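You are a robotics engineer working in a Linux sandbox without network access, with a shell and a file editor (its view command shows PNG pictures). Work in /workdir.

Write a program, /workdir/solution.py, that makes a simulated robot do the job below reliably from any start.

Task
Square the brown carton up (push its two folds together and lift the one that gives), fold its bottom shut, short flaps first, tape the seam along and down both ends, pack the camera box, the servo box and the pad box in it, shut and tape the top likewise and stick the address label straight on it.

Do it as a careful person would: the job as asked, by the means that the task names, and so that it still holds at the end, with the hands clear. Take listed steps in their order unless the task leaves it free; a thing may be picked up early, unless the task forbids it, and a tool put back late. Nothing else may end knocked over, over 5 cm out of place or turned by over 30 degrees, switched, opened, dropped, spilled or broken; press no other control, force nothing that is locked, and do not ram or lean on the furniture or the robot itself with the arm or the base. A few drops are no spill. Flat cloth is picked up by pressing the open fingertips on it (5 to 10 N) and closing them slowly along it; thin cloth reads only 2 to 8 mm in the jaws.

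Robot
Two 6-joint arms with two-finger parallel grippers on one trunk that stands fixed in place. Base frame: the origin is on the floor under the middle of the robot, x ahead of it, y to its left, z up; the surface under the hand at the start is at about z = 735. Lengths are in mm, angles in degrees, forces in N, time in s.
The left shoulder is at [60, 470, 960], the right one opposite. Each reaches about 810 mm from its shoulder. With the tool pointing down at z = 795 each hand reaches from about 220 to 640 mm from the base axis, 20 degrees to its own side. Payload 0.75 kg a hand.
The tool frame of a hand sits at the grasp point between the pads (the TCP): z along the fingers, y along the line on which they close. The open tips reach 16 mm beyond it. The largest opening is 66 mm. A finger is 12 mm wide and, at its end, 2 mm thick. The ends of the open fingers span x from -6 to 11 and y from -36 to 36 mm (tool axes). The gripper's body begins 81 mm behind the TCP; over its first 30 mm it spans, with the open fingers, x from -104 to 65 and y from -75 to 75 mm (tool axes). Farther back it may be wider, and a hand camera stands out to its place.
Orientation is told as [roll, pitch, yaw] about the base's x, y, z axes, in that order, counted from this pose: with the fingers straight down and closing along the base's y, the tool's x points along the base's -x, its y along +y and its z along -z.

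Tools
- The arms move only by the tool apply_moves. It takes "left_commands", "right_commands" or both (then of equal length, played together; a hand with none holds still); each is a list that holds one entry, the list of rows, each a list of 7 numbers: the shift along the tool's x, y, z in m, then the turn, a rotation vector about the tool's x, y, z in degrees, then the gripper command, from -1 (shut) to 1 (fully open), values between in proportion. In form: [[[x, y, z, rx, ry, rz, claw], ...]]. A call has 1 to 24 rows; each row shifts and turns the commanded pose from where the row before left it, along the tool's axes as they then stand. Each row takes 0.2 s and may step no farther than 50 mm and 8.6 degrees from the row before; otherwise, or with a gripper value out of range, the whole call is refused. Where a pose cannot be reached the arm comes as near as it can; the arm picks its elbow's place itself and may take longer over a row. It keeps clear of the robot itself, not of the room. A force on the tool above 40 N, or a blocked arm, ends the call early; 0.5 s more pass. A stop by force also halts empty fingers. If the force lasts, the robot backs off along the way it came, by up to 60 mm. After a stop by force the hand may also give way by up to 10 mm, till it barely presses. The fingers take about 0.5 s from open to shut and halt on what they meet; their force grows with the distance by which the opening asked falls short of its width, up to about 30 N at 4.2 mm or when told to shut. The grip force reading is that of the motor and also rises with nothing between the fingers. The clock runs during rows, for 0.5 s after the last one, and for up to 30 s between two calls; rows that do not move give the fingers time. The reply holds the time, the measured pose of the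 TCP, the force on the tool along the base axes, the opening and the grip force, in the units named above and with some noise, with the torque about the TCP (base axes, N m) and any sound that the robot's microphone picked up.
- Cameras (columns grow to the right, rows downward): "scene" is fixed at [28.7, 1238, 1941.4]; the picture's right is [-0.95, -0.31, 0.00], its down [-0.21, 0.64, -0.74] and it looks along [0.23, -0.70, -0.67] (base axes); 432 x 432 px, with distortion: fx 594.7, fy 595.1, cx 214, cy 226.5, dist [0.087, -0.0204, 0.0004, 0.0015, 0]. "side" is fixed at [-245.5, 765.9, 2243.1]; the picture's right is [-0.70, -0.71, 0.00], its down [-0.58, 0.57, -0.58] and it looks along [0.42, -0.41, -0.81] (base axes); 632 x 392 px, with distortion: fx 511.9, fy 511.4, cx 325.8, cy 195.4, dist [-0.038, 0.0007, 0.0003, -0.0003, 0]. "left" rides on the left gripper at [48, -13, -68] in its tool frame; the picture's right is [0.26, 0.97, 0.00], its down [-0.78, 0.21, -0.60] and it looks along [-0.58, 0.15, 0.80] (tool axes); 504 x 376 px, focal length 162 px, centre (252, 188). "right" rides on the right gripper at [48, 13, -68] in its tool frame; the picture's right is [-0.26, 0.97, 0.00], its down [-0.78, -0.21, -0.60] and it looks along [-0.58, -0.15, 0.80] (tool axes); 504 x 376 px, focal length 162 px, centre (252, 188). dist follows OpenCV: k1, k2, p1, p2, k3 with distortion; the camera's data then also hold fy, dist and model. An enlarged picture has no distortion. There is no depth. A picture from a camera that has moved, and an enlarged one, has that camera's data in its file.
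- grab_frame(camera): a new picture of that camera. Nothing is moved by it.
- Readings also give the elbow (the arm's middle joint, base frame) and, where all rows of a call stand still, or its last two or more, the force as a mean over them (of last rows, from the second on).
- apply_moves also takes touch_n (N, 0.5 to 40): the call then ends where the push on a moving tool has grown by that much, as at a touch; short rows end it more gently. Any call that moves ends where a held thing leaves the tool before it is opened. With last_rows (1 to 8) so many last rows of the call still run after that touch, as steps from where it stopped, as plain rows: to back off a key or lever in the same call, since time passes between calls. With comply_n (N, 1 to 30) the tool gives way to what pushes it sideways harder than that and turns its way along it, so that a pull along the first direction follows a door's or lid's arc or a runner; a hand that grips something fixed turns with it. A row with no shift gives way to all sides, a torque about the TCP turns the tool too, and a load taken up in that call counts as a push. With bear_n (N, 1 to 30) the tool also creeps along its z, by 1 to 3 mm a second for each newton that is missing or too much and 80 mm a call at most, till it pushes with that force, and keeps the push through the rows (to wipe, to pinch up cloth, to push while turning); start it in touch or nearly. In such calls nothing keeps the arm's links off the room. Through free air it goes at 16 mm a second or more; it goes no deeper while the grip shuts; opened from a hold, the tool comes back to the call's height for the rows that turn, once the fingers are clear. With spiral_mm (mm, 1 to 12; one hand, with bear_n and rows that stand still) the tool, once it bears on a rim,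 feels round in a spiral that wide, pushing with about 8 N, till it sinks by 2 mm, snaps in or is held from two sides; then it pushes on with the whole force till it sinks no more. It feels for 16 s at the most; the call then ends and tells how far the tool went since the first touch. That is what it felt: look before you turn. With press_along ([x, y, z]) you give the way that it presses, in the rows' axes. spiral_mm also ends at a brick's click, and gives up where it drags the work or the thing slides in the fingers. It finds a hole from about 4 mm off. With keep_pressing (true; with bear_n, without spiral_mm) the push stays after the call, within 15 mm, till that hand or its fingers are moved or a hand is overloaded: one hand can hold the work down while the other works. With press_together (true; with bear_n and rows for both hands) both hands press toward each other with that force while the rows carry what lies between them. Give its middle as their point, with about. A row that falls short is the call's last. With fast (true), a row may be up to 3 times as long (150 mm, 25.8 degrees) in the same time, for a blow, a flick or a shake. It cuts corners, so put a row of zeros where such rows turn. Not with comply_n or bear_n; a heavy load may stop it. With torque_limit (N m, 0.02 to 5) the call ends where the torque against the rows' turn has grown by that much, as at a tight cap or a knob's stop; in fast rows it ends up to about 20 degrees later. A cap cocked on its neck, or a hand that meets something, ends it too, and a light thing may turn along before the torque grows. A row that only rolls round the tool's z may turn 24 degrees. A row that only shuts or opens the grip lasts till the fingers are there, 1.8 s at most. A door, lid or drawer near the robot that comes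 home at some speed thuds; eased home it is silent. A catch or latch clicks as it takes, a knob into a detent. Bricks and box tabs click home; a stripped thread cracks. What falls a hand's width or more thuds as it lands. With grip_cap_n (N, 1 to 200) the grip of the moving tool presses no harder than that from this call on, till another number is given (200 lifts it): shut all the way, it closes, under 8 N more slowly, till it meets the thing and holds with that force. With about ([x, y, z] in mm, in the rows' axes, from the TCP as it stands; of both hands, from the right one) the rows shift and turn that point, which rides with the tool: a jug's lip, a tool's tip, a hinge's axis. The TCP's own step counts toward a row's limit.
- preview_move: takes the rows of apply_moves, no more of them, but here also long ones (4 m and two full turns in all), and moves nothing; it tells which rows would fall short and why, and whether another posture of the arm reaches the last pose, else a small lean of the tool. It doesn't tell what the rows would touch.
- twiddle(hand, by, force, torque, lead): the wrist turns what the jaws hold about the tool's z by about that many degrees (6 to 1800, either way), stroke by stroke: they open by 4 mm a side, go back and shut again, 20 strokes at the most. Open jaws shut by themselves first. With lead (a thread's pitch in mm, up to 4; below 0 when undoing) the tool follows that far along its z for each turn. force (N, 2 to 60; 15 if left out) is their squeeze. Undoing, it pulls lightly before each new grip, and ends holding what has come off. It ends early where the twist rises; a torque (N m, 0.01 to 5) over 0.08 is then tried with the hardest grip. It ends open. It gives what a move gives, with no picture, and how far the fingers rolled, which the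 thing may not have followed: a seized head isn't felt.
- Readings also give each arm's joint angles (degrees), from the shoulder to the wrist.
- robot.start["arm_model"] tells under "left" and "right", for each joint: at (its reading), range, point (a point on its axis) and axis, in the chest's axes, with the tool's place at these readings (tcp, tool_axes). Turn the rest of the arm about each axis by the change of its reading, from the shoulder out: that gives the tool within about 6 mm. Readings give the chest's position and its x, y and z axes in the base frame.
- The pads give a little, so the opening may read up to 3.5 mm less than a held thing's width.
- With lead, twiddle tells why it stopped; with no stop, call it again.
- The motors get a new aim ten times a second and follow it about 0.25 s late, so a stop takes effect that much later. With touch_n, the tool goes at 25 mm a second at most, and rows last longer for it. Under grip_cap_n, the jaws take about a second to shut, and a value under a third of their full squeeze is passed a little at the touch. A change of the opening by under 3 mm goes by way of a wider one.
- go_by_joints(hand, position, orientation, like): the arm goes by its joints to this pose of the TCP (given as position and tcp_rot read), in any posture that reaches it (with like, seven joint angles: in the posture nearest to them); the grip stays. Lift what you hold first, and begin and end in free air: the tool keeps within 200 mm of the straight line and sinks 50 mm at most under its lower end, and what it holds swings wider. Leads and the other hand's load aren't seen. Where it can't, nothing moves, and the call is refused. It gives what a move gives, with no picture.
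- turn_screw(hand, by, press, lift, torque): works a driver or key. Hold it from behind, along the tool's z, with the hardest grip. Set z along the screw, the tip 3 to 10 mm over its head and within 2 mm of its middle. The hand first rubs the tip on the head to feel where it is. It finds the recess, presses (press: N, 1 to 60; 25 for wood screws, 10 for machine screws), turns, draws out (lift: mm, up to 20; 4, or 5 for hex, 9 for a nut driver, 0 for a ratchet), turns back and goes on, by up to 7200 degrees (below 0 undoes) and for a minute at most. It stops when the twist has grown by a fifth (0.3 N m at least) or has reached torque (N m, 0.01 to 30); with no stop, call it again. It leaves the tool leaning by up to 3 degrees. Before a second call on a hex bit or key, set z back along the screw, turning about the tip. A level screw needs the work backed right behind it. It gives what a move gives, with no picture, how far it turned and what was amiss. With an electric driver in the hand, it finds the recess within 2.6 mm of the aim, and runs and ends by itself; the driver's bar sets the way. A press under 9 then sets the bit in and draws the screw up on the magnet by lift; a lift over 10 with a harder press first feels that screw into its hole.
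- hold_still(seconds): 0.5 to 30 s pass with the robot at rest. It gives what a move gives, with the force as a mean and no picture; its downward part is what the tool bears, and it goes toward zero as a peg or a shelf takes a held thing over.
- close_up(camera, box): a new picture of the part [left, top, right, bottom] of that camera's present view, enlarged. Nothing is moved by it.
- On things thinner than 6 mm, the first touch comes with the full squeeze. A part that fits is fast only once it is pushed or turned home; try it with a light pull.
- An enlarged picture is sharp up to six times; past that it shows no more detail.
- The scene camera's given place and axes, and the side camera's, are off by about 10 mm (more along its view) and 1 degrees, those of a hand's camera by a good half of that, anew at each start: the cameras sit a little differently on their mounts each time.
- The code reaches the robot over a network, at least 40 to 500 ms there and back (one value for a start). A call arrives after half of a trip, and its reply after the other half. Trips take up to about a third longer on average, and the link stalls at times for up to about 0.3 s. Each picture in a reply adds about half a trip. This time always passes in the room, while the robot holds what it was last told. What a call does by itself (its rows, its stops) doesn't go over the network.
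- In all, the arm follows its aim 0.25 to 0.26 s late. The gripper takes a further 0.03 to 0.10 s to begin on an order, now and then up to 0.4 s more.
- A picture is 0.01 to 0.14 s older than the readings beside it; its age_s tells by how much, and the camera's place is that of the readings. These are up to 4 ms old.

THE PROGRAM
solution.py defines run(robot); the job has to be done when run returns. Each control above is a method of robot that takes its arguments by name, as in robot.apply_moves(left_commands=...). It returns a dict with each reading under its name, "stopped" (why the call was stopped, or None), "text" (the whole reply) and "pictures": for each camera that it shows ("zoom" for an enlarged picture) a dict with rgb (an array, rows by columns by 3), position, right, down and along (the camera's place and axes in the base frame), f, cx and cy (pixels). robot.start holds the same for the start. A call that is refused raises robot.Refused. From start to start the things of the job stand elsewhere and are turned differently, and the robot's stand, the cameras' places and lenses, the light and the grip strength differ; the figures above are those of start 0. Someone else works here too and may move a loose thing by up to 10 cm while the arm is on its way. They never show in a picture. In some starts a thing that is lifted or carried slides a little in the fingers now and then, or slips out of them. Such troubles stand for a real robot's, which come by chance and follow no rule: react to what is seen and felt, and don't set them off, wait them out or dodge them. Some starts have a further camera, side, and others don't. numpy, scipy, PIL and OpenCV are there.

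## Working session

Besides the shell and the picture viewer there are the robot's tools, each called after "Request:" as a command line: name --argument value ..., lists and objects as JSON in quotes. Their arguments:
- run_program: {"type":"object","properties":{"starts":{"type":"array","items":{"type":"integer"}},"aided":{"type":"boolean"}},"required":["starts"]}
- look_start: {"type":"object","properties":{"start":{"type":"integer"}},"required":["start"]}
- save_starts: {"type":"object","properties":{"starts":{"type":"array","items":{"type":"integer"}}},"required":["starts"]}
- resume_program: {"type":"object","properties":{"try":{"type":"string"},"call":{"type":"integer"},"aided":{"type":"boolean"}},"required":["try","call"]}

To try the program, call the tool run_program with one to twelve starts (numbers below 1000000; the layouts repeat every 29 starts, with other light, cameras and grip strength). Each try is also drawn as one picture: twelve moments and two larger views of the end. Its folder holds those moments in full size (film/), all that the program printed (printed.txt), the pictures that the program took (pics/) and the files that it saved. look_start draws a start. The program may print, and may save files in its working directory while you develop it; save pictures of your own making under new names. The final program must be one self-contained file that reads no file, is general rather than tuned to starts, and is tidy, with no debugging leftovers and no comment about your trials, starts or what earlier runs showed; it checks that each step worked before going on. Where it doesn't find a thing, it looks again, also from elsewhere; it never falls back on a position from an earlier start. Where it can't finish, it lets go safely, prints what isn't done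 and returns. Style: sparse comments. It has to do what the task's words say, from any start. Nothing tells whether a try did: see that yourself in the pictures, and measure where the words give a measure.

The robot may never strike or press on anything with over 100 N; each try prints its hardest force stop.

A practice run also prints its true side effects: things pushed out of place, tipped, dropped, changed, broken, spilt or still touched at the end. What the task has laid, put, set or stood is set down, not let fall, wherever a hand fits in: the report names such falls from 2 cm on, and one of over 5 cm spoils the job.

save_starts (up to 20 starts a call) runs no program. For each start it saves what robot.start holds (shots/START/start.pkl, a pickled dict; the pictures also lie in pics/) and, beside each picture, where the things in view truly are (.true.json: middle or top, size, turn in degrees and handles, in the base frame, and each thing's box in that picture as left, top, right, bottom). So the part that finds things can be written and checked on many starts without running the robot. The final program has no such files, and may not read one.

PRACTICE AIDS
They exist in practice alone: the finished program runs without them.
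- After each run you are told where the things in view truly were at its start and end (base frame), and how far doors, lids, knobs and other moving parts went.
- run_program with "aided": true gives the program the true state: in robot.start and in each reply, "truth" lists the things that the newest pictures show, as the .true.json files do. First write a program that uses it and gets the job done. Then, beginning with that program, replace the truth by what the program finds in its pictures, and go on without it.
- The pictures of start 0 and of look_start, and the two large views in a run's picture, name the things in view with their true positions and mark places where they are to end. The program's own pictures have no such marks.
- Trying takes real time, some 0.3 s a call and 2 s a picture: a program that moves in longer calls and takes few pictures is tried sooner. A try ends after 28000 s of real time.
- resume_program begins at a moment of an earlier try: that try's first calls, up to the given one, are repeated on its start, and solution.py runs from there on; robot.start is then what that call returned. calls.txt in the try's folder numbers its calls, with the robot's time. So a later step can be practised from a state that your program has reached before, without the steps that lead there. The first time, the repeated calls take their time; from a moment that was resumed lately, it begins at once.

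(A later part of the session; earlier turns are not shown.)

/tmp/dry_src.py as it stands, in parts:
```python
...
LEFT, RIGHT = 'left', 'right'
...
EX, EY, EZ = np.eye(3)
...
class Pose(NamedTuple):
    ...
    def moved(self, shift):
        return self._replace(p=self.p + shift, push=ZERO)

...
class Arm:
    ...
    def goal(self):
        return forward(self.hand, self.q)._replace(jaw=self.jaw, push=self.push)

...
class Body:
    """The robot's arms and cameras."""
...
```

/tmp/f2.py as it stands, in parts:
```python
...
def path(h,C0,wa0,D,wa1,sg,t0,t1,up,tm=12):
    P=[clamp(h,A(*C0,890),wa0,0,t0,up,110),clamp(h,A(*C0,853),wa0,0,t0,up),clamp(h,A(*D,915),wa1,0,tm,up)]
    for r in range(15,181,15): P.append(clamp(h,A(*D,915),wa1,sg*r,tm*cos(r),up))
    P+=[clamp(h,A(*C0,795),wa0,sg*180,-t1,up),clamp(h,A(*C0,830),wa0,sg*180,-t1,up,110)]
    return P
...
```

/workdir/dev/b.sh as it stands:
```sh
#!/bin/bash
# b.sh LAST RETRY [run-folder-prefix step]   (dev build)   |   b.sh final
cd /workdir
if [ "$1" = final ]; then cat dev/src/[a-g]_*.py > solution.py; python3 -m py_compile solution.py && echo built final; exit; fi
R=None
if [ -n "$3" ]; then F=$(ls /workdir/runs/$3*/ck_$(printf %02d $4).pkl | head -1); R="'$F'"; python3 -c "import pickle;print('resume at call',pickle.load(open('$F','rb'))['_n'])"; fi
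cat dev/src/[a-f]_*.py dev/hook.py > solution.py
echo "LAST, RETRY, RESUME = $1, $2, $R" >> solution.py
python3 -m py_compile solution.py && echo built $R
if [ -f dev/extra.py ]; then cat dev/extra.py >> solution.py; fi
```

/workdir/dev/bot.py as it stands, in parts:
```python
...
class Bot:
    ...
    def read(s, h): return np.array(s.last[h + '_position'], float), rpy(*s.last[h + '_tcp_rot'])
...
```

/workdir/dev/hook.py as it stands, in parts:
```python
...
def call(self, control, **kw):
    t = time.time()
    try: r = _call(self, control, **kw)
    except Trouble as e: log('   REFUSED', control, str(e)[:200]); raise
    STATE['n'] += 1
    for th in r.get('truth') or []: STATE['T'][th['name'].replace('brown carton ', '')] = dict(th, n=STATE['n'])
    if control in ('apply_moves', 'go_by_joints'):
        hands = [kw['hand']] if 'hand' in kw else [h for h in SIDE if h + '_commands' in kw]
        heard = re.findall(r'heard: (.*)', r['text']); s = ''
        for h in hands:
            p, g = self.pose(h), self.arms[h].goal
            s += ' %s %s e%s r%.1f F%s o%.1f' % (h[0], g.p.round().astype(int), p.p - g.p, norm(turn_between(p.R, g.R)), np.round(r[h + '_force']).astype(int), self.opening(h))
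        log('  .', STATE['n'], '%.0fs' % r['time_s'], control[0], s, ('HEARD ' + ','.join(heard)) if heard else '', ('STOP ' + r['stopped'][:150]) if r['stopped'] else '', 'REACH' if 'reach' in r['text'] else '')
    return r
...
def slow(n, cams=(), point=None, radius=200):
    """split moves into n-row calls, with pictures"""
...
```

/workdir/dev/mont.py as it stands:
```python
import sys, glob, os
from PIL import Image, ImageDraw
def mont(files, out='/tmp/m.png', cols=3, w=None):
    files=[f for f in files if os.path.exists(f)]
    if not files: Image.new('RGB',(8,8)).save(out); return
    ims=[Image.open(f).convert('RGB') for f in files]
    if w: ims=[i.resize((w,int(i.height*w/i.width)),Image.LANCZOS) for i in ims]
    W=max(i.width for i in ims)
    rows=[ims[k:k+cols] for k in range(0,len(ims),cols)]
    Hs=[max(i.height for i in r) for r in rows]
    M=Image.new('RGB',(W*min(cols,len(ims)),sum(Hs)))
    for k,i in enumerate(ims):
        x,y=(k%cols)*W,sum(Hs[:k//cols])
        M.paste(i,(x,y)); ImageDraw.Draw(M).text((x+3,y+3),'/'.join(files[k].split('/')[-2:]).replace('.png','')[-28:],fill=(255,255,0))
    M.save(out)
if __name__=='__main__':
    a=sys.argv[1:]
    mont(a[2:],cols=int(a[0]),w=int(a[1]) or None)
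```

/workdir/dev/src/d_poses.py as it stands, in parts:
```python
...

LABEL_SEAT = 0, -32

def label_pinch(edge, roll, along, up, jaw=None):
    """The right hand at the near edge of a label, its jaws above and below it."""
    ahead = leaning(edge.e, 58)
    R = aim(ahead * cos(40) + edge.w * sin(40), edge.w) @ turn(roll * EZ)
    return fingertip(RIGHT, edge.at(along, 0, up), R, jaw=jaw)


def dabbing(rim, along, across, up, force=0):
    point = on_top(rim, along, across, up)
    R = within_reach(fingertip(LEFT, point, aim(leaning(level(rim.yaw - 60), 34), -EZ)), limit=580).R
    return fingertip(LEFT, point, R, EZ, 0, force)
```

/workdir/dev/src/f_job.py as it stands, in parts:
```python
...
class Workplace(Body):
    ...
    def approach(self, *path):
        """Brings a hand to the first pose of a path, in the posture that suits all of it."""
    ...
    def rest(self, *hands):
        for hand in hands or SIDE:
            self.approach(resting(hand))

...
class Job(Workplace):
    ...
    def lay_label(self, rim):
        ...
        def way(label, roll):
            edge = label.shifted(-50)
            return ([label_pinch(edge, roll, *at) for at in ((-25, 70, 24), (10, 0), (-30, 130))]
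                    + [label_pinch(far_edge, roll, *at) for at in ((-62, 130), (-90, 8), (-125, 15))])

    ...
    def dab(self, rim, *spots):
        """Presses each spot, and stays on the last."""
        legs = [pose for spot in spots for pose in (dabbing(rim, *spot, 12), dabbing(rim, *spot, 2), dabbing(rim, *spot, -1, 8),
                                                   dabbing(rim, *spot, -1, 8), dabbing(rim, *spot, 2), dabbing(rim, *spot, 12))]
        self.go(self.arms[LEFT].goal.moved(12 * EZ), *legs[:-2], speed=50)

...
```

```bash
cd /workdir; python3 - <<'E'
import sys; sys.path.insert(0,'dev'); from sub import sub
sub('f', """        self.go(*[label_pinch(far_edge, roll, *at) for at in ((-68, 55), (-77, 37), (-82, 22), (-85, 9))], speed=30)
        far_half = [(LABEL_SEAT[0] + along, LABEL_SEAT[1]) for along in (36, 20)]
        self.approach(dabbing(rim, 60, 60, 90), dabbing(rim, *far_half[0], 0))
        self.go(dabbing(rim, *far_half[0], 40))
        self.dab(rim, *far_half)
        self.go(label_pinch(far_edge, roll, -86, 11, 10))
        self.go(label_pinch(far_edge, roll, -103, 11), label_pinch(far_edge, roll, -128, 15), speed=30)
        self.go(label_pinch(far_edge, roll, -150, 80), speed=80)
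        self.go(self.arms[LEFT].goal.moved(15 * EZ), dabbing(rim, 30, 60, 80))
        self.rest()
""", """        self.go(*[label_pinch(far_edge, roll, *at) for at in ((-68, 55), (-77, 37), (-80, 22), (-81, 12), (-81, 11, 10))], speed=30)
        self.go(label_pinch(far_edge, roll, -103, 11), label_pinch(far_edge, roll, -128, 15), speed=30)
        self.go(label_pinch(far_edge, roll, -150, 80), speed=80)
        self.rest(RIGHT)
""")
E
cat > dev/extra.py <<'E'
_go = Body.go
def go(self, *legs, speed=150):
    if speed == 30 and legs[0][0] == RIGHT:
        undo = slow(2, ('right', 'left', 'side'), None, 130)
        try: _go(self, *legs, speed=speed)
        finally: undo()
    else: _go(self, *legs, speed=speed)
Body.go = go
E
dev/b.sh 20 0 081 18
```

```text
resume at call 547
built '/workdir/runs/081_start0/ck_18.pkl'
```

Request:
resume_program --try "081_start0" --call 547 --aided true

```text
start 0: the program ran to its end; ended at 1008 s after 119 calls; force stops 0; side effects: none; picture: runs/083_start0/film.png
truly, at the start (base frame, mm): brown carton middle [361.0, 96.0, 737.0], turned -94.0 degrees; camera box middle [613.0, 236.0, 752.0], turned 89.0 degrees; brown carton inside top [317.0, 99.0, 813.0], turned -94.0 degrees; servo box middle [523.0, 282.0, 755.0], turned -104.0 degrees; pad box middle [439.0, 391.0, 751.0], turned 6.0 degrees; address label middle [498.0, -450.0, 810.0], turned -100.0 degrees; ball of twine middle [435.0, 520.0, 770.0], turned -90.0 degrees; brown carton back bottom flap middle [261.0, -47.0, 746.0], turned to 0.0 degrees (shut 90.0, open 0.0); brown carton back wall middle [350.0, -54.0, 746.0], turned to 178.0 degrees (shut 90.0, open 0.0); brown carton left wall middle [364.0, 131.0, 743.0], turned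 to 2.0 degrees (shut 90.0, open 0.0); brown carton left top flap middle [449.0, 124.0, 743.0], turned to 0.0 degrees (shut 90.0, open 0.0); brown carton back top flap middle [438.0, -61.0, 746.0], turned to 0.0 degrees (shut 90.0, open 0.0); brown carton front bottom flap middle [273.0, 103.0, 737.0], turned to 0.0 degrees (shut 90.0, open 0.0); brown carton left bottom flap middle [279.0, 137.0, 743.0], turned to 0.0 degrees (shut 90.0, open 0.0); brown carton front top flap middle [450.0, 89.0, 737.0], turned to 0.0 degrees (shut 90.0, open 0.0); red tape gun middle [433.0, -275.0, 764.0], turned -5.0 degrees
truly, at the end (base frame, mm): brown carton middle [337.0, -65.0, 787.0], turned 146.0 degrees; address label middle [368.0, -29.0, 840.0], turned -124.0 degrees; red tape gun middle [433.0, -276.0, 764.0], turned -5.0 degrees; brown carton right top flap middle [319.0, 42.0, 834.0], turned to 89.9 degrees (shut 90.0, open 0.0); brown carton back top flap middle [400.0, 33.0, 838.0], turned to 90.2 degrees (shut 90.0, open 0.0); ball of twine middle [435.0, 520.0, 770.0], turned -90.0 degrees; brown carton front top flap middle [358.0, -33.0, 838.0], turned to 90.2 degrees (shut 90.0, open 0.0); brown carton right wall middle [287.0, 63.0, 787.0], turned to 88.8 degrees (shut 90.0, open 0.0); label feeder middle [531.0, -456.0, 772.0], turned -99.0 degrees; brown carton back wall middle [421.0, 64.0, 787.0], turned to 91.2 degrees (shut 90.0, open 0.0); brown carton left top flap middle [440.0, -42.0, 834.0], turned to 89.9 degrees (shut 90.0, open 0.0); brown carton left wall middle [472.0, -63.0, 787.0], turned to 88.8 degrees (shut 90.0, open 0.0)
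truly, parts that move: brown carton back bottom flap turns from 90 (shut) to 0 (open) degrees: 0 at the start, 0 to 0 on the way, 0 at the end; brown carton back wall turns from 90 (shut) to 0 (open) degrees: 178 at the start, 91.2 to 178 on the way, 91.2 at the end; brown carton left wall turns from 90 (shut) to 0 (open) degrees: 2 at the start, 2 to 88.8 on the way, 88.8 at the end; brown carton left top flap turns from 90 (shut) to 0 (open) degrees: 0 at the start, 0 to 90 on the way, 89.9 at the end; brown carton back top flap turns from 90 (shut) to 0 (open) degrees: 0 at the start, 0 to 90.3 on the way, 90.2 at the end; brown carton front bottom flap turns from 90 (shut) to 0 (open) degrees: 0 at the start, 0 to 0 on the way, 0 at the end; brown carton left bottom flap turns from 90 (shut) to 0 (open) degrees: 0 at the start, 0 to 0 on the way, 0 at the end; brown carton front top flap turns from 90 (shut) to 0 (open) degrees: 0 at the start, 0 to 90.2 on the way, 90.2 at the end
```

```bash
cd /workdir; dev/L 083 0 9999 a | grep -v "TRUE (3" | cut -c1-170 | tail -60; ls runs/083_start0
```

```text
     fit [  0. -32.   0.] [0 0 0 0]
     fit [-30. -32.   0.] [0 0 0 0]
     fit [ 24.3 -49.1 -10.9] [5 0 0 0]
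   label_on None TRUE [498.0, -450.0, 810.0] -100.0 tilt 0
     fit [ 501.6 -446.1   -9.2] [ 41  98 100]
   find label (502 -446 -9.2) TRUE [498.0, -450.0, 810.0] -100.0 tilt 0
  . 559 880s a  r [ 330 -320 1040] e[-0.7 -0.4  0.5] r0.5 F[2 0 0] o23.7   
  . 560 882s g  r [ 435 -547  897] e[-0.1 -0.5  0. ] r0.1 F[1 0 3] o23.7   
  . 561 885s g  r [ 417 -445  886] e[ 0.7 -0.9  0.6] r0.2 F[0 1 2] o23.7   
     fit [ 497.  -447.2   -9.2] [ 68  98 100]
   find label (497 -447 -9.2) TRUE [498.0, -450.0, 810.0] -100.0 tilt 0
  . 565 887s a  r [ 422 -447  816] e[ 0.3 -1.2 -0. ] r0.3 F[-2  1  4] o23.7   
  . 566 888s a  r [ 447 -451  816] e[-0.4  1.   0. ] r0.4 F[-4  1  2] o23.7   
  . 567 890s a  r [ 447 -451  816] e[-0.2  1.   0.1] r0.7 F[-10  -2  10] o4.1   
  . 568 893s a  r [ 407 -445  876] e[ 0.5 -0.3 -1.2] r0.3 F[ 3 -2 -4] o0.0   
  . 569 898s a  r [ 358 -160  965] e[ 2.2 -1.5 -0.8] r0.4 F[-1 -3  2] o0.0   
  . 570 900s a  r [334 -17 975] e[-0.2  0.   0.2] r0.2 F[-1 -5  0] o0.0   
     fit [ 496.6 -451.4   -4.2] [0 2 2]
  . 574 902s a  r [334 -17 925] e[-0.6  1.  -0.2] r0.3 F[1 2 1] o0.0   
  . 575 903s a  r [333 -17 915] e[ 0.4  0.7 -0.9] r0.2 F[0 2 1] o0.0   
  . 580 906s a  r [332 -16 905] e[-0.3  0.7 -1.9] r0.3 F[0 0 2] o0.0   
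  . 585 908s a  r [330 -14 895] e[-0.8 -0.4 -2.8] r0.1 F[ 0 -4  2] o0.0   
  . 590 910s a  r [326 -12 886] e[-0.2  0.6 -0.3] r0.3 F[-1 -4  2] o0.0   
  . 595 912s a  r [323 -10 877] e[-0.2  0.9 -0.6] r0.3 F[ 0 -5  1] o0.0   
  . 600 915s a  r [322  -9 867] e[-0.2  1.7  1.2] r0.5 F[ 0 -4  1] o0.0   
  . 605 917s a  r [321  -8 857] e[0.1 1.6 3.4] r0.6 F[-1 -5  4] o0.0   
  . 610 920s a  r [321  -8 856] e[-0.3  1.5  1.1] r0.4 F[-1 -5  2] o10.0   
  . 615 922s a  r [312  -2 856] e[ 0.5 -0.1  0.4] r0.1 F[ 0 -4  2] o10.0   
  . 620 925s a  r [303   4 856] e[ 0.7 -0.6 -0.6] r0.1 F[ 0 -4  2] o10.0   
  . 625 927s a  r [294  10 857] e[ 8.  -5.5 -2. ] r0.1 F[ 0 -5  2] o10.0   REACH
  . 630 929s a  r [286  15 859] e[ 16.2 -10.6  -3.3] r0.2 F[ 0 -5  1] o10.0   REACH
  . 635 931s a  r [282  18 860] e[ 20.3 -12.9  -3.8] r0.2 F[ 0 -4  1] o10.0   REACH
  . 640 934s a  r [264  30 925] e[ 21.4 -15.5  -3.9] r0.2 F[ 0  0 -3] o10.0   
  . 641 936s g  r [ 451  -79 1022] e[0.2 0.7 0.6] r0.4 F[ 3  4 -2] o10.0   
  . 642 938s g  r [ 330 -320 1040] e[ 0.3 -0.3  0.9] r0.3 F[4 0 1] o10.0   
  . 643 940s a  r [ 330 -320 1040] e[-1.7 -0.5  0.1] r0.3 F[2 0 0] o66.0   
     fit [  5.9 -31.1   0. ] [ 95 100  68 100]
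     fit [  4.1 -30.8   0.2] [96 95 30 54]
     fit [  5.9 -31.1   0. ] [ 93 100  68 100]
   label_on [  5.9 -31.1   0. ] TRUE [368.0, -28.0, 840.0] -124.0 tilt 0
  . 648 944s a  l [ 330  320 1040] e[-3.3  0.   2.7] r0.6 F[1 0 0] o0.2   
  . 649 946s g  l [404 -41 927] e[ 0.2 -0.5 -0.6] r0.2 F[-4  5  0] o0.2   
  . 650 952s a  l [419 -19 869] e[ 0.7 -0.6 -0.9] r0.3 F[ 5 -5 -2] o0.2   
  . 651 958s a  l [389 -64 857] e[-0.9 -1.7  0.1] r0.5 F[ 0  2 12] o0.2   
  . 652 963s a  l [402  -7 859] e[ 1.   1.6 -1.6] r0.4 F[0 0 3] o0.2   
  . 653 969s a  l [372 -52 859] e[-1.  -0.8 -1.1] r0.1 F[ 4 -5 -1] o0.2   
  . 654 974s a  l [384   5 857] e[ 1.4 -0.5  0.2] r0.3 F[-3  5 12] o0.2   
  . 655 980s a  l [354 -40 869] e[-0.9 -1.3  1.9] r0.4 F[ 1  1 -3] o0.2   
  . 656 985s a  l [367  16 856] e[-0.4  1.7  1.3] r0.2 F[-4  7 16] o0.2   
  . 657 991s a  l [336 -11 869] e[ 1.9 -1.4  0.1] r0.3 F[ 4 -5 -1] o0.2   
  . 658 996s a  l [349  28 858] e[ 2.   0.9 -0. ] r0.3 F[-1  1  0] o0.2   
  . 659 1000s a  l [319 -17 856] e[-0.9 -1.2  1.6] r0.6 F[-3  7 17] o0.2   
  . 660 1003s a  l [440  44 937] e[-0.7 -0.7  2.2] r0.1 F[-4  4  0] o0.2   
  . 661 1005s g  l [ 330  320 1040] e[-0.3 -0.1 -0. ] r0.3 F[ 4 -1  0] o0.2   
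  . 662 1006s a  l [ 330  320 1040] e[-1.3  0.2  0.4] r0.6 F[ 3  1 -2] o66.0   
     fit [  6.7 -32.2  -0. ] [ 90 100  74 100]
     fit [  5.7 -32.6   0.1] [ 92 100  37  53]
     fit [  6.8 -32.2  -0. ] [ 91 100  74 100]
   label_on [  6.8 -32.2  -0. ] TRUE [368.0, -29.0, 840.0] -124.0 tilt 0
===== END call 666, 1006s
calls.txt
ck_19.pkl
film
film.png
log.txt
pics
printed.txt
s0579.jpg
s0584.jpg
s0589.jpg
s0594.jpg
s0599.jpg
s0604.jpg
s0609.jpg
s0614.jpg
s0619.jpg
s0624.jpg
s0629.jpg
s0634.jpg
s0639.jpg
solution.py
v0551_carton.jpg
v0555_label.jpg
v0558_label.jpg
v0564_label.jpg
v0647_label.jpg
v0666_label.jpg
```

```bash
cd /workdir; python3 dev/mont.py 2 900 runs/083_start0/s05{79,89,94,99}.jpg runs/083_start0/s06{04,09,14,19,24,39}.jpg
```

```text
(no output)
```

View /tmp/m.png

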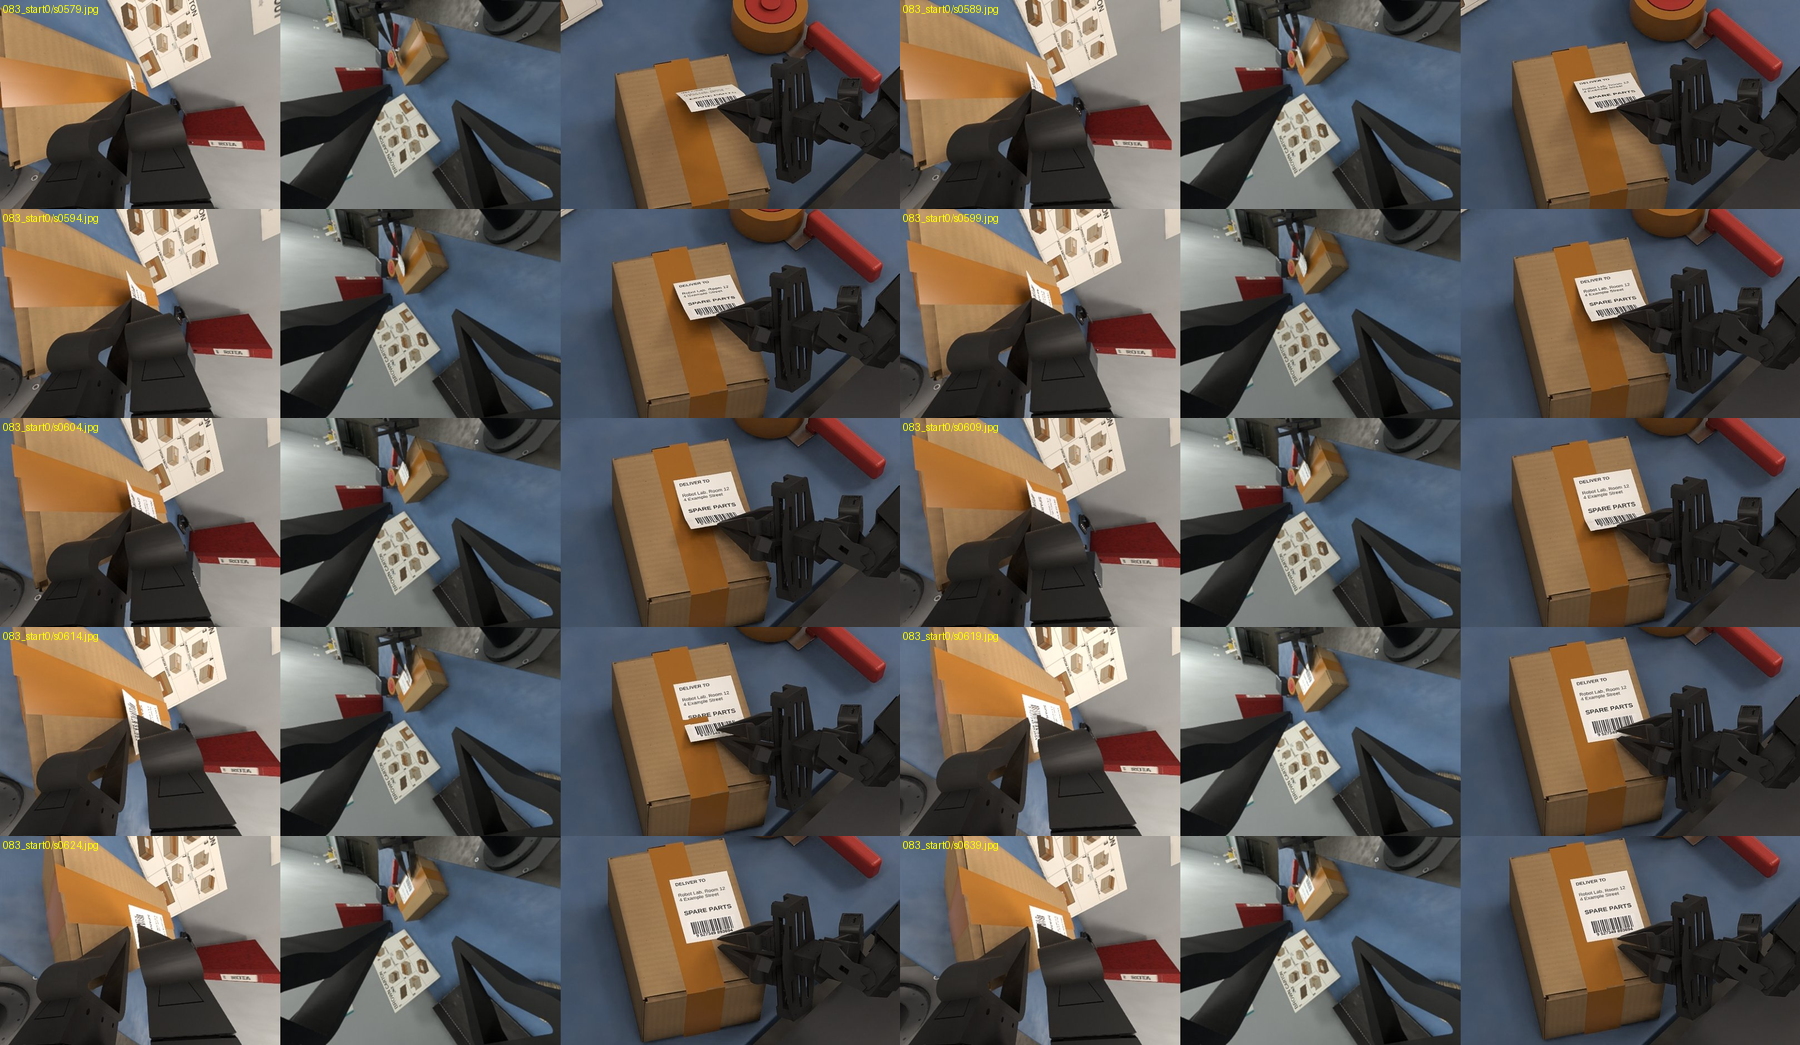

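View /workdir/runs/083_start0/v0666_label.jpg

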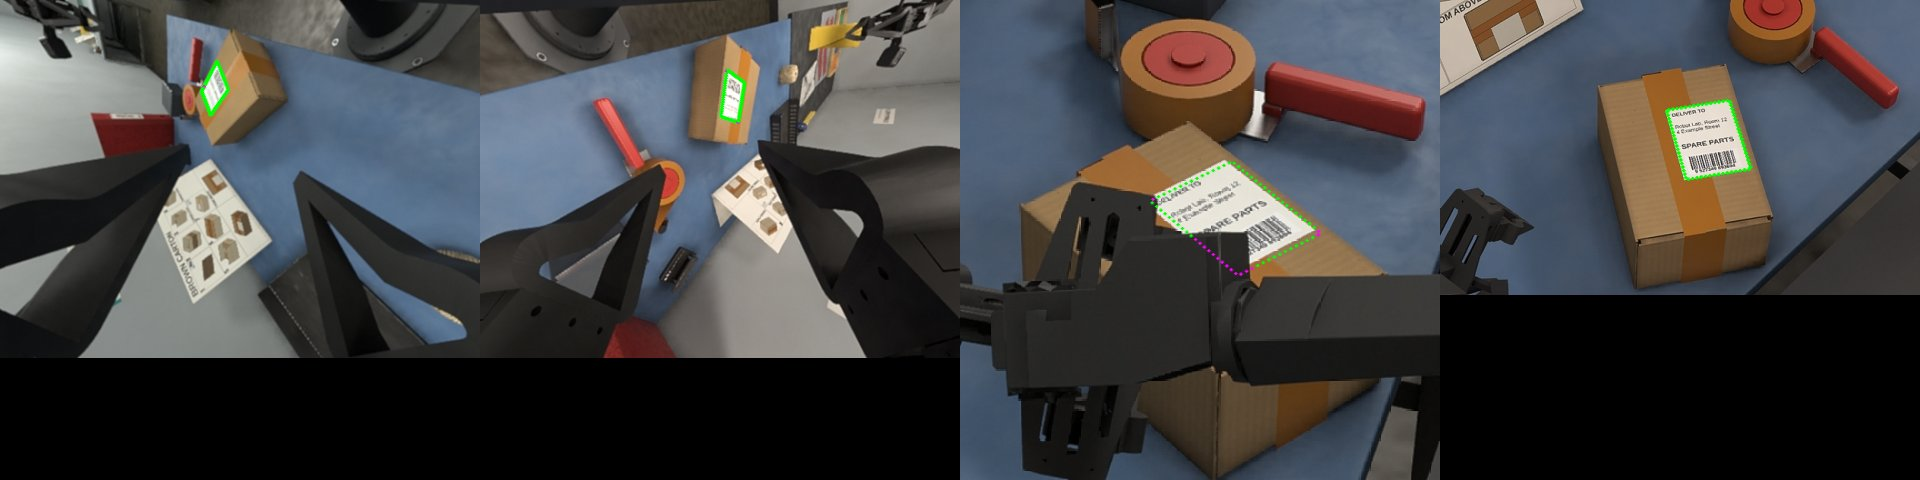

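```bash
cd /workdir; rm dev/extra.py; python3 - <<'E'
import sys; sys.path.insert(0,'dev'); from sub import sub
sub('f', """        self.go(label_pinch(far_edge, roll, -103, 11), label_pinch(far_edge, roll, -128, 15), speed=30)
        self.go(label_pinch(far_edge, roll, -150, 80), speed=80)
""", """        self.go(label_pinch(far_edge, roll, -103, 11), label_pinch(far_edge, roll, -114, 16), speed=30)
        self.go(label_pinch(far_edge, roll, -114, 80), speed=80)
""")
sub('f', "((-62, 130), (-90, 8), (-125, 15))", "((-62, 130), (-90, 8), (-114, 15))")
sub('d', "LABEL_SEAT = 0, -32", "LABEL_SEAT = 8, -32")
s=open('dev/hook.py').read()
s=s.replace("'REACH' if 'reach' in r['text'] else '')", "('REACH ' + ' '.join(l for l in r['text'].split('\\n') if 'reach' in l)[:160]) if 'reach' in r['text'] else '')")
open('dev/hook.py','w').write(s)
E
dev/b.sh 20 1; cat dev/L; timeout 500 python3 dev/dry2.py 1 2>&1 | tail -5
```

```text
built None
#!/bin/bash
# L run [from-step] [-a]: log without moves
for f in /workdir/runs/$1*/log.txt; do echo "## $f" | sed 's,/workdir/runs/,,'
awk -v s="${2:-0}" -v e="${3:-99}" '/^===== [0-9]/{on=($2>=s && $2<=e)} on' $f | if [ "$4" = a ]; then cat; else grep -v '^     fit' | awk '!/^  \./ || /STOP|REACH/'; fi | cut -c1-${W:-230}
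done
## 1 edge 212 station (380, 0, -34) 604s | 1 tape->(542,-149) | 2 carton->(410,240) servo->(497,481) pad->(589,375)
```

Request:
run_program --starts '[0,1,3,4]' --aided true

```text
start 0: the program ran to its end; ended at 1125 s after 652 calls; force stops 0; side effects: none; picture: runs/084_start0/film.png
truly, at the start (base frame, mm): brown carton middle [361.0, 96.0, 737.0], turned -94.0 degrees; camera box middle [613.0, 236.0, 752.0], turned 89.0 degrees; brown carton inside top [317.0, 99.0, 813.0], turned -94.0 degrees; servo box middle [523.0, 282.0, 755.0], turned -104.0 degrees; pad box middle [439.0, 391.0, 751.0], turned 6.0 degrees; address label middle [498.0, -450.0, 810.0], turned -100.0 degrees; ball of twine middle [435.0, 520.0, 770.0], turned -90.0 degrees; brown carton back bottom flap middle [261.0, -47.0, 746.0], turned to 0.0 degrees (shut 90.0, open 0.0); brown carton back wall middle [350.0, -54.0, 746.0], turned to 178.0 degrees (shut 90.0, open 0.0); brown carton left wall middle [364.0, 131.0, 743.0], turned to 2.0 degrees (shut 90.0, open 0.0); brown carton left top flap middle [449.0, 124.0, 743.0], turned to 0.0 degrees (shut 90.0, open 0.0); brown carton back top flap middle [438.0, -61.0, 746.0], turned to 0.0 degrees (shut 90.0, open 0.0); brown carton front bottom flap middle [273.0, 103.0, 737.0], turned to 0.0 degrees (shut 90.0, open 0.0); brown carton left bottom flap middle [279.0, 137.0, 743.0], turned to 0.0 degrees (shut 90.0, open 0.0); brown carton front top flap middle [450.0, 89.0, 737.0], turned to 0.0 degrees (shut 90.0, open 0.0); red tape gun middle [433.0, -275.0, 764.0], turned -5.0 degrees
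truly, at the end (base frame, mm): brown carton middle [338.0, -64.0, 787.0], turned 148.0 degrees; camera box middle [412.0, -7.0, 759.0], turned 58.0 degrees; brown carton inside top [380.0, 0.0, 743.0], turned 148.0 degrees; servo box middle [337.0, -16.0, 761.0], turned -121.0 degrees; pad box middle [378.0, 50.0, 757.0], turned 59.0 degrees; address label middle [381.0, -36.0, 840.0], turned -120.0 degrees; red tape gun middle [432.0, -272.0, 764.0], turned -6.0 degrees; brown carton right top flap middle [317.0, 41.0, 834.0], turned to 89.9 degrees (shut 90.0, open 0.0); brown carton back top flap middle [398.0, 35.0, 838.0], turned to 90.2 degrees (shut 90.0, open 0.0); ball of twine middle [435.0, 520.0, 770.0], turned -90.0 degrees; brown carton front top flap middle [359.0, -32.0, 838.0], turned to 90.3 degrees (shut 90.0, open 0.0); brown carton right wall middle [284.0, 61.0, 787.0], turned to 88.8 degrees (shut 90.0, open 0.0); brown carton back wall middle [418.0, 67.0, 787.0], turned to 91.2 degrees (shut 90.0, open 0.0); label feeder middle [531.0, -456.0, 772.0], turned -99.0 degrees; brown carton left top flap middle [440.0, -39.0, 834.0], turned to 89.9 degrees (shut 90.0, open 0.0); brown carton left wall middle [473.0, -59.0, 787.0], turned to 88.8 degrees (shut 90.0, open 0.0)
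truly, parts that move: brown carton back bottom flap turns from 90 (shut) to 0 (open) degrees: 0 at the start, -1.3 to 90.3 on the way, 90 at the end; brown carton back wall turns from 90 (shut) to 0 (open) degrees: 178 at the start, 45 to 178 on the way, 91.2 at the end; brown carton left wall turns from 90 (shut) to 0 (open) degrees: 2 at the start, 2 to 135 on the way, 88.8 at the end; brown carton left top flap turns from 90 (shut) to 0 (open) degrees: 0 at the start, -0.4 to 145.1 on the way, 89.9 at the end; brown carton back top flap turns from 90 (shut) to 0 (open) degrees: 0 at the start, -83.3 to 90.3 on the way, 90.2 at the end; brown carton front bottom flap turns from 90 (shut) to 0 (open) degrees: 0 at the start, 0 to 90.3 on the way, 90 at the end; brown carton left bottom flap turns from 90 (shut) to 0 (open) degrees: 0 at the start, 0 to 143.2 on the way, 89.7 at the end; brown carton front top flap turns from 90 (shut) to 0 (open) degrees: 0 at the start, -84.6 to 90.3 on the way, 90.3 at the end

start 1: the program ran to its end; ended at 587 s after 354 calls; force stops 0; side effects: none; picture: runs/084_start1/film.png
truly, at the start (base frame, mm): brown carton middle [412.0, 195.0, 737.0], turned -110.0 degrees; camera box middle [352.0, 493.0, 752.0], turned 26.0 degrees; brown carton inside top [370.0, 210.0, 813.0], turned -110.0 degrees; servo box middle [380.0, 396.0, 755.0], turned 8.0 degrees; pad box middle [489.0, 375.0, 751.0], turned -33.0 degrees; address label middle [415.0, -287.0, 810.0], turned -89.0 degrees; brown carton back wall middle [360.0, 54.0, 746.0], turned to 178.0 degrees (shut 90.0, open 0.0); brown carton right wall middle [348.0, 21.0, 739.0], turned to 2.0 degrees (shut 90.0, open 0.0); brown carton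 back top flap middle [444.0, 24.0, 746.0], turned to 0.0 degrees (shut 90.0, open 0.0); brown carton right top flap middle [428.0, -8.0, 739.0], turned to -0.0 degrees (shut 90.0, open 0.0); brown carton back bottom flap middle [277.0, 85.0, 746.0], turned to 0.0 degrees (shut 90.0, open 0.0); red tape gun middle [511.0, -131.0, 764.0], turned 5.0 degrees; brown carton front top flap middle [495.0, 164.0, 737.0], turned to 0.0 degrees (shut 90.0, open 0.0); brown carton front bottom flap middle [329.0, 226.0, 737.0], turned to 0.0 degrees (shut 90.0, open 0.0); brown carton left wall middle [424.0, 228.0, 743.0], turned to 2.0 degrees (shut 90.0, open 0.0); brown carton left top flap middle [504.0, 199.0, 743.0], turned to 0.0 degrees (shut 90.0, open 0.0)
truly, at the end (base frame, mm): brown carton middle [334.0, -54.0, 861.0], turned -37.0 degrees; camera box middle [352.0, 493.0, 752.0], turned 26.0 degrees; brown carton inside top [381.0, 8.0, 906.0], turned -37.0 degrees; servo box middle [499.0, 480.0, 755.0], turned 23.0 degrees; pad box middle [588.0, 377.0, 751.0], turned -31.0 degrees; address label middle [415.0, -287.0, 810.0], turned -89.0 degrees; brown carton left bottom flap middle [323.0, 51.0, 910.0], turned to 87.9 degrees (shut 90.0, open 0.0); label feeder middle [448.0, -287.0, 772.0], turned -89.0 degrees; brown carton back bottom flap middle [412.0, 43.0, 936.0], turned to 50.8 degrees (shut 90.0, open 0.0); brown carton left wall middle [293.0, 74.0, 861.0], turned to 88.7 degrees (shut 90.0, open 0.0); brown carton front bottom flap middle [352.0, -30.0, 937.0], turned to 49.3 degrees (shut 90.0, open 0.0); brown carton back wall middle [430.0, 67.0, 861.0], turned to 91.3 degrees (shut 90.0, open 0.0); brown carton right bottom flap middle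 [441.0, -37.0, 910.0], turned to 88.0 degrees (shut 90.0, open 0.0); brown carton right wall middle [471.0, -61.0, 861.0], turned to 88.7 degrees (shut 90.0, open 0.0); brown carton left top flap middle [293.0, 74.0, 777.0], turned to -0.0 degrees (shut 90.0, open 0.0); brown carton front top flap middle [335.0, -53.0, 773.0], turned to 1.7 degrees (shut 90.0, open 0.0)
truly, parts that move: brown carton back wall turns from 90 (shut) to 0 (open) degrees: 178 at the start, 45 to 178 on the way, 91.3 at the end; brown carton right wall turns from 90 (shut) to 0 (open) degrees: 2 at the start, 2 to 135 on the way, 88.7 at the end; brown carton back top flap turns from 90 (shut) to 0 (open) degrees: 0 at the start, -0.9 to 1.4 on the way, -0.3 at the end; brown carton right top flap turns from 90 (shut) to 0 (open) degrees: -0 at the start, -0 to -0 on the way, -0 at the end; brown carton back bottom flap turns from 90 (shut) to 0 (open) degrees: 0 at the start, -1.5 to 88.7 on the way, 50.8 at the end; brown carton front top flap turns from 90 (shut) to 0 (open) degrees: 0 at the start, -0.7 to 1.7 on the way, 1.7 at the end; brown carton front bottom flap turns from 90 (shut) to 0 (open) degrees: 0 at the start, 0 to 86.5 on the way, 49.3 at the end; brown carton left wall turns from 90 (shut) to 0 (open) degrees: 2 at the start, 2 to 135 on the way, 88.7 at the end

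start 3: the program ran to its end; ended at 1010 s after 650 calls; force stops 0; side effects: none; picture: runs/084_start3/film.png
truly, at the start (base frame, mm): brown carton middle [396.0, 57.0, 737.0], turned -76.0 degrees; camera box middle [627.0, 90.0, 752.0], turned 59.0 degrees; brown carton inside top [353.0, 46.0, 813.0], turned -76.0 degrees; servo box middle [348.0, 297.0, 755.0], turned -35.0 degrees; pad box middle [458.0, 318.0, 751.0], turned 67.0 degrees; address label middle [378.0, -461.0, 810.0], turned -71.0 degrees; brown carton back bottom flap middle [346.0, -110.0, 746.0], turned to 0.0 degrees (shut 90.0, open 0.0); brown carton back wall middle [432.0, -88.0, 746.0], turned to 178.0 degrees (shut 90.0, open 0.0); brown carton front bottom flap middle [310.0, 35.0, 737.0], turned to 0.0 degrees (shut 90.0, open 0.0); brown carton left wall middle [387.0, 91.0, 743.0], turned to 2.0 degrees (shut 90.0, open 0.0); brown carton left bottom flap middle [305.0, 71.0, 743.0], turned to 0.0 degrees (shut 90.0, open 0.0); brown carton left top flap middle [470.0, 112.0, 743.0], turned to 0.0 degrees (shut 90.0, open 0.0); brown carton back top flap middle [518.0, -67.0, 746.0], turned to 0.0 degrees (shut 90.0, open 0.0); brown carton front top flap middle [482.0, 78.0, 737.0], turned to 0.0 degrees (shut 90.0, open 0.0); red tape gun middle [482.0, -271.0, 764.0], turned 4.0 degrees; ball of twine middle [485.0, 520.0, 770.0], turned -90.0 degrees
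truly, at the end (base frame, mm): brown carton middle [338.0, -50.0, 787.0], turned 145.0 degrees; camera box middle [413.0, 7.0, 759.0], turned 54.0 degrees; brown carton inside top [381.0, 13.0, 743.0], turned 145.0 degrees; servo box middle [334.0, 2.0, 762.0], turned 56.0 degrees; pad box middle [378.0, 65.0, 757.0], turned 52.0 degrees; address label middle [376.0, -19.0, 840.0], turned -125.0 degrees; label feeder middle [409.0, -450.0, 772.0], turned -70.0 degrees; red tape gun middle [483.0, -269.0, 764.0], turned 5.0 degrees; brown carton right top flap middle [320.0, 56.0, 834.0], turned to 89.9 degrees (shut 90.0, open 0.0); brown carton back top flap middle [401.0, 47.0, 838.0], turned to 90.3 degrees (shut 90.0, open 0.0); brown carton right wall middle [288.0, 78.0, 787.0], turned to 89.0 degrees (shut 90.0, open 0.0); brown carton front top flap middle [359.0, -19.0, 838.0], turned to 90.2 degrees (shut 90.0, open 0.0); brown carton back wall middle [423.0, 78.0, 787.0], turned to 91.0 degrees (shut 90.0, open 0.0); ball of twine middle [485.0, 520.0, 770.0], turned -90.0 degrees; brown carton left top flap middle [440.0, -28.0, 834.0], turned to 89.9 degrees (shut 90.0, open 0.0); brown carton left wall middle [472.0, -49.0, 787.0], turned to 89.0 degrees (shut 90.0, open 0.0)
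truly, parts that move: brown carton back bottom flap turns from 90 (shut) to 0 (open) degrees: 0 at the start, -1.1 to 90.3 on the way, 90 at the end; brown carton back wall turns from 90 (shut) to 0 (open) degrees: 178 at the start, 45 to 178 on the way, 91 at the end; brown carton front bottom flap turns from 90 (shut) to 0 (open) degrees: 0 at the start, 0 to 90.3 on the way, 90 at the end; brown carton left wall turns from 90 (shut) to 0 (open) degrees: 2 at the start, 2 to 135 on the way, 89 at the end; brown carton left bottom flap turns from 90 (shut) to 0 (open) degrees: 0 at the start, 0 to 143.5 on the way, 89.7 at the end; brown carton left top flap turns from 90 (shut) to 0 (open) degrees: 0 at the start, 0 to 144.4 on the way, 89.9 at the end; brown carton back top flap turns from 90 (shut) to 0 (open) degrees: 0 at the start, -85.9 to 90.4 on the way, 90.3 at the end; brown carton front top flap turns from 90 (shut) to 0 (open) degrees: 0 at the start, -86.1 to 90.3 on the way, 90.2 at the end

start 4: the program ran to its end; ended at 628 s after 393 calls; force stops 0; side effects: pk gun on the floor; picture: runs/084_start4/film.png
truly, at the start (base frame, mm): brown carton middle [535.0, 175.0, 737.0], turned -90.0 degrees; camera box middle [738.0, 374.0, 752.0], turned -7.0 degrees; brown carton inside top [490.0, 175.0, 813.0], turned -90.0 degrees; servo box middle [447.0, 454.0, 755.0], turned 118.0 degrees; pad box middle [556.0, 370.0, 751.0], turned -69.0 degrees; address label middle [503.0, -335.0, 810.0], turned -90.0 degrees; brown carton back bottom flap middle [446.0, 25.0, 746.0], turned to 0.0 degrees (shut 90.0, open 0.0); brown carton right bottom flap middle [450.0, -10.0, 739.0], turned to -0.0 degrees (shut 90.0,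 open 0.0); brown carton back wall middle [535.0, 25.0, 746.0], turned to 178.0 degrees (shut 90.0, open 0.0); brown carton right wall middle [535.0, -10.0, 739.0], turned to 2.0 degrees (shut 90.0, open 0.0); brown carton left bottom flap middle [450.0, 210.0, 743.0], turned to 0.0 degrees (shut 90.0, open 0.0); brown carton front bottom flap middle [446.0, 175.0, 737.0], turned to 0.0 degrees (shut 90.0, open 0.0); red tape gun middle [544.0, -186.0, 764.0], turned 2.0 degrees; brown carton left wall middle [535.0, 210.0, 743.0], turned to 2.0 degrees (shut 90.0, open 0.0); brown carton right top flap middle [620.0, -10.0, 739.0], turned to -0.0 degrees (shut 90.0, open 0.0); brown carton back top flap middle [624.0, 25.0, 746.0], turned to 0.0 degrees (shut 90.0, open 0.0)
truly, at the end (base frame, mm): brown carton middle [430.0, -121.0, 861.0], turned -33.0 degrees; camera box middle [608.0, 469.0, 752.0], turned 0.0 degrees; brown carton inside top [472.0, -57.0, 906.0], turned -33.0 degrees; servo box middle [421.0, 426.0, 755.0], turned 114.0 degrees; pad box middle [514.0, 402.0, 751.0], turned -66.0 degrees; address label middle [503.0, -335.0, 810.0], turned -90.0 degrees; brown carton front bottom flap middle [451.0, -89.0, 912.0], turned to 90.2 degrees (shut 90.0, open 0.0); brown carton right bottom flap middle [536.0, -97.0, 908.0], turned to 90.0 degrees (shut 90.0, open 0.0); brown carton left bottom flap middle [411.0, -18.0, 908.0], turned to 90.0 degrees (shut 90.0, open 0.0); label feeder middle [536.0, -335.0, 772.0], turned -90.0 degrees; brown carton front top flap middle [430.0, -122.0, 773.0], turned to -0.9 degrees (shut 90.0, open 0.0); brown carton left wall middle [380.0, 3.0, 861.0], turned to 88.6 degrees (shut 90.0, open 0.0); brown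 carton right wall middle [567.0, -119.0, 861.0], turned to 88.6 degrees (shut 90.0, open 0.0); brown carton back bottom flap middle [496.0, -26.0, 912.0], turned to 90.3 degrees (shut 90.0, open 0.0); brown carton back wall middle [517.0, 6.0, 861.0], turned to 91.4 degrees (shut 90.0, open 0.0); brown carton left top flap middle [380.0, 3.0, 777.0], turned to -0.0 degrees (shut 90.0, open 0.0)
truly, parts that move: brown carton back bottom flap turns from 90 (shut) to 0 (open) degrees: 0 at the start, -1.5 to 90.3 on the way, 90.3 at the end; brown carton right bottom flap turns from 90 (shut) to 0 (open) degrees: -0 at the start, -0 to 143.1 on the way, 90 at the end; brown carton back wall turns from 90 (shut) to 0 (open) degrees: 178 at the start, 45 to 178 on the way, 91.4 at the end; brown carton right wall turns from 90 (shut) to 0 (open) degrees: 2 at the start, 2 to 135 on the way, 88.6 at the end; brown carton left bottom flap turns from 90 (shut) to 0 (open) degrees: 0 at the start, 0 to 142.9 on the way, 90 at the end; brown carton front bottom flap turns from 90 (shut) to 0 (open) degrees: 0 at the start, 0 to 90.3 on the way, 90.2 at the end; brown carton left wall turns from 90 (shut) to 0 (open) degrees: 2 at the start, 2 to 135 on the way, 88.6 at the end; brown carton right top flap turns from 90 (shut) to 0 (open) degrees: -0 at the start, -0 to -0 on the way, -0 at the end
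```

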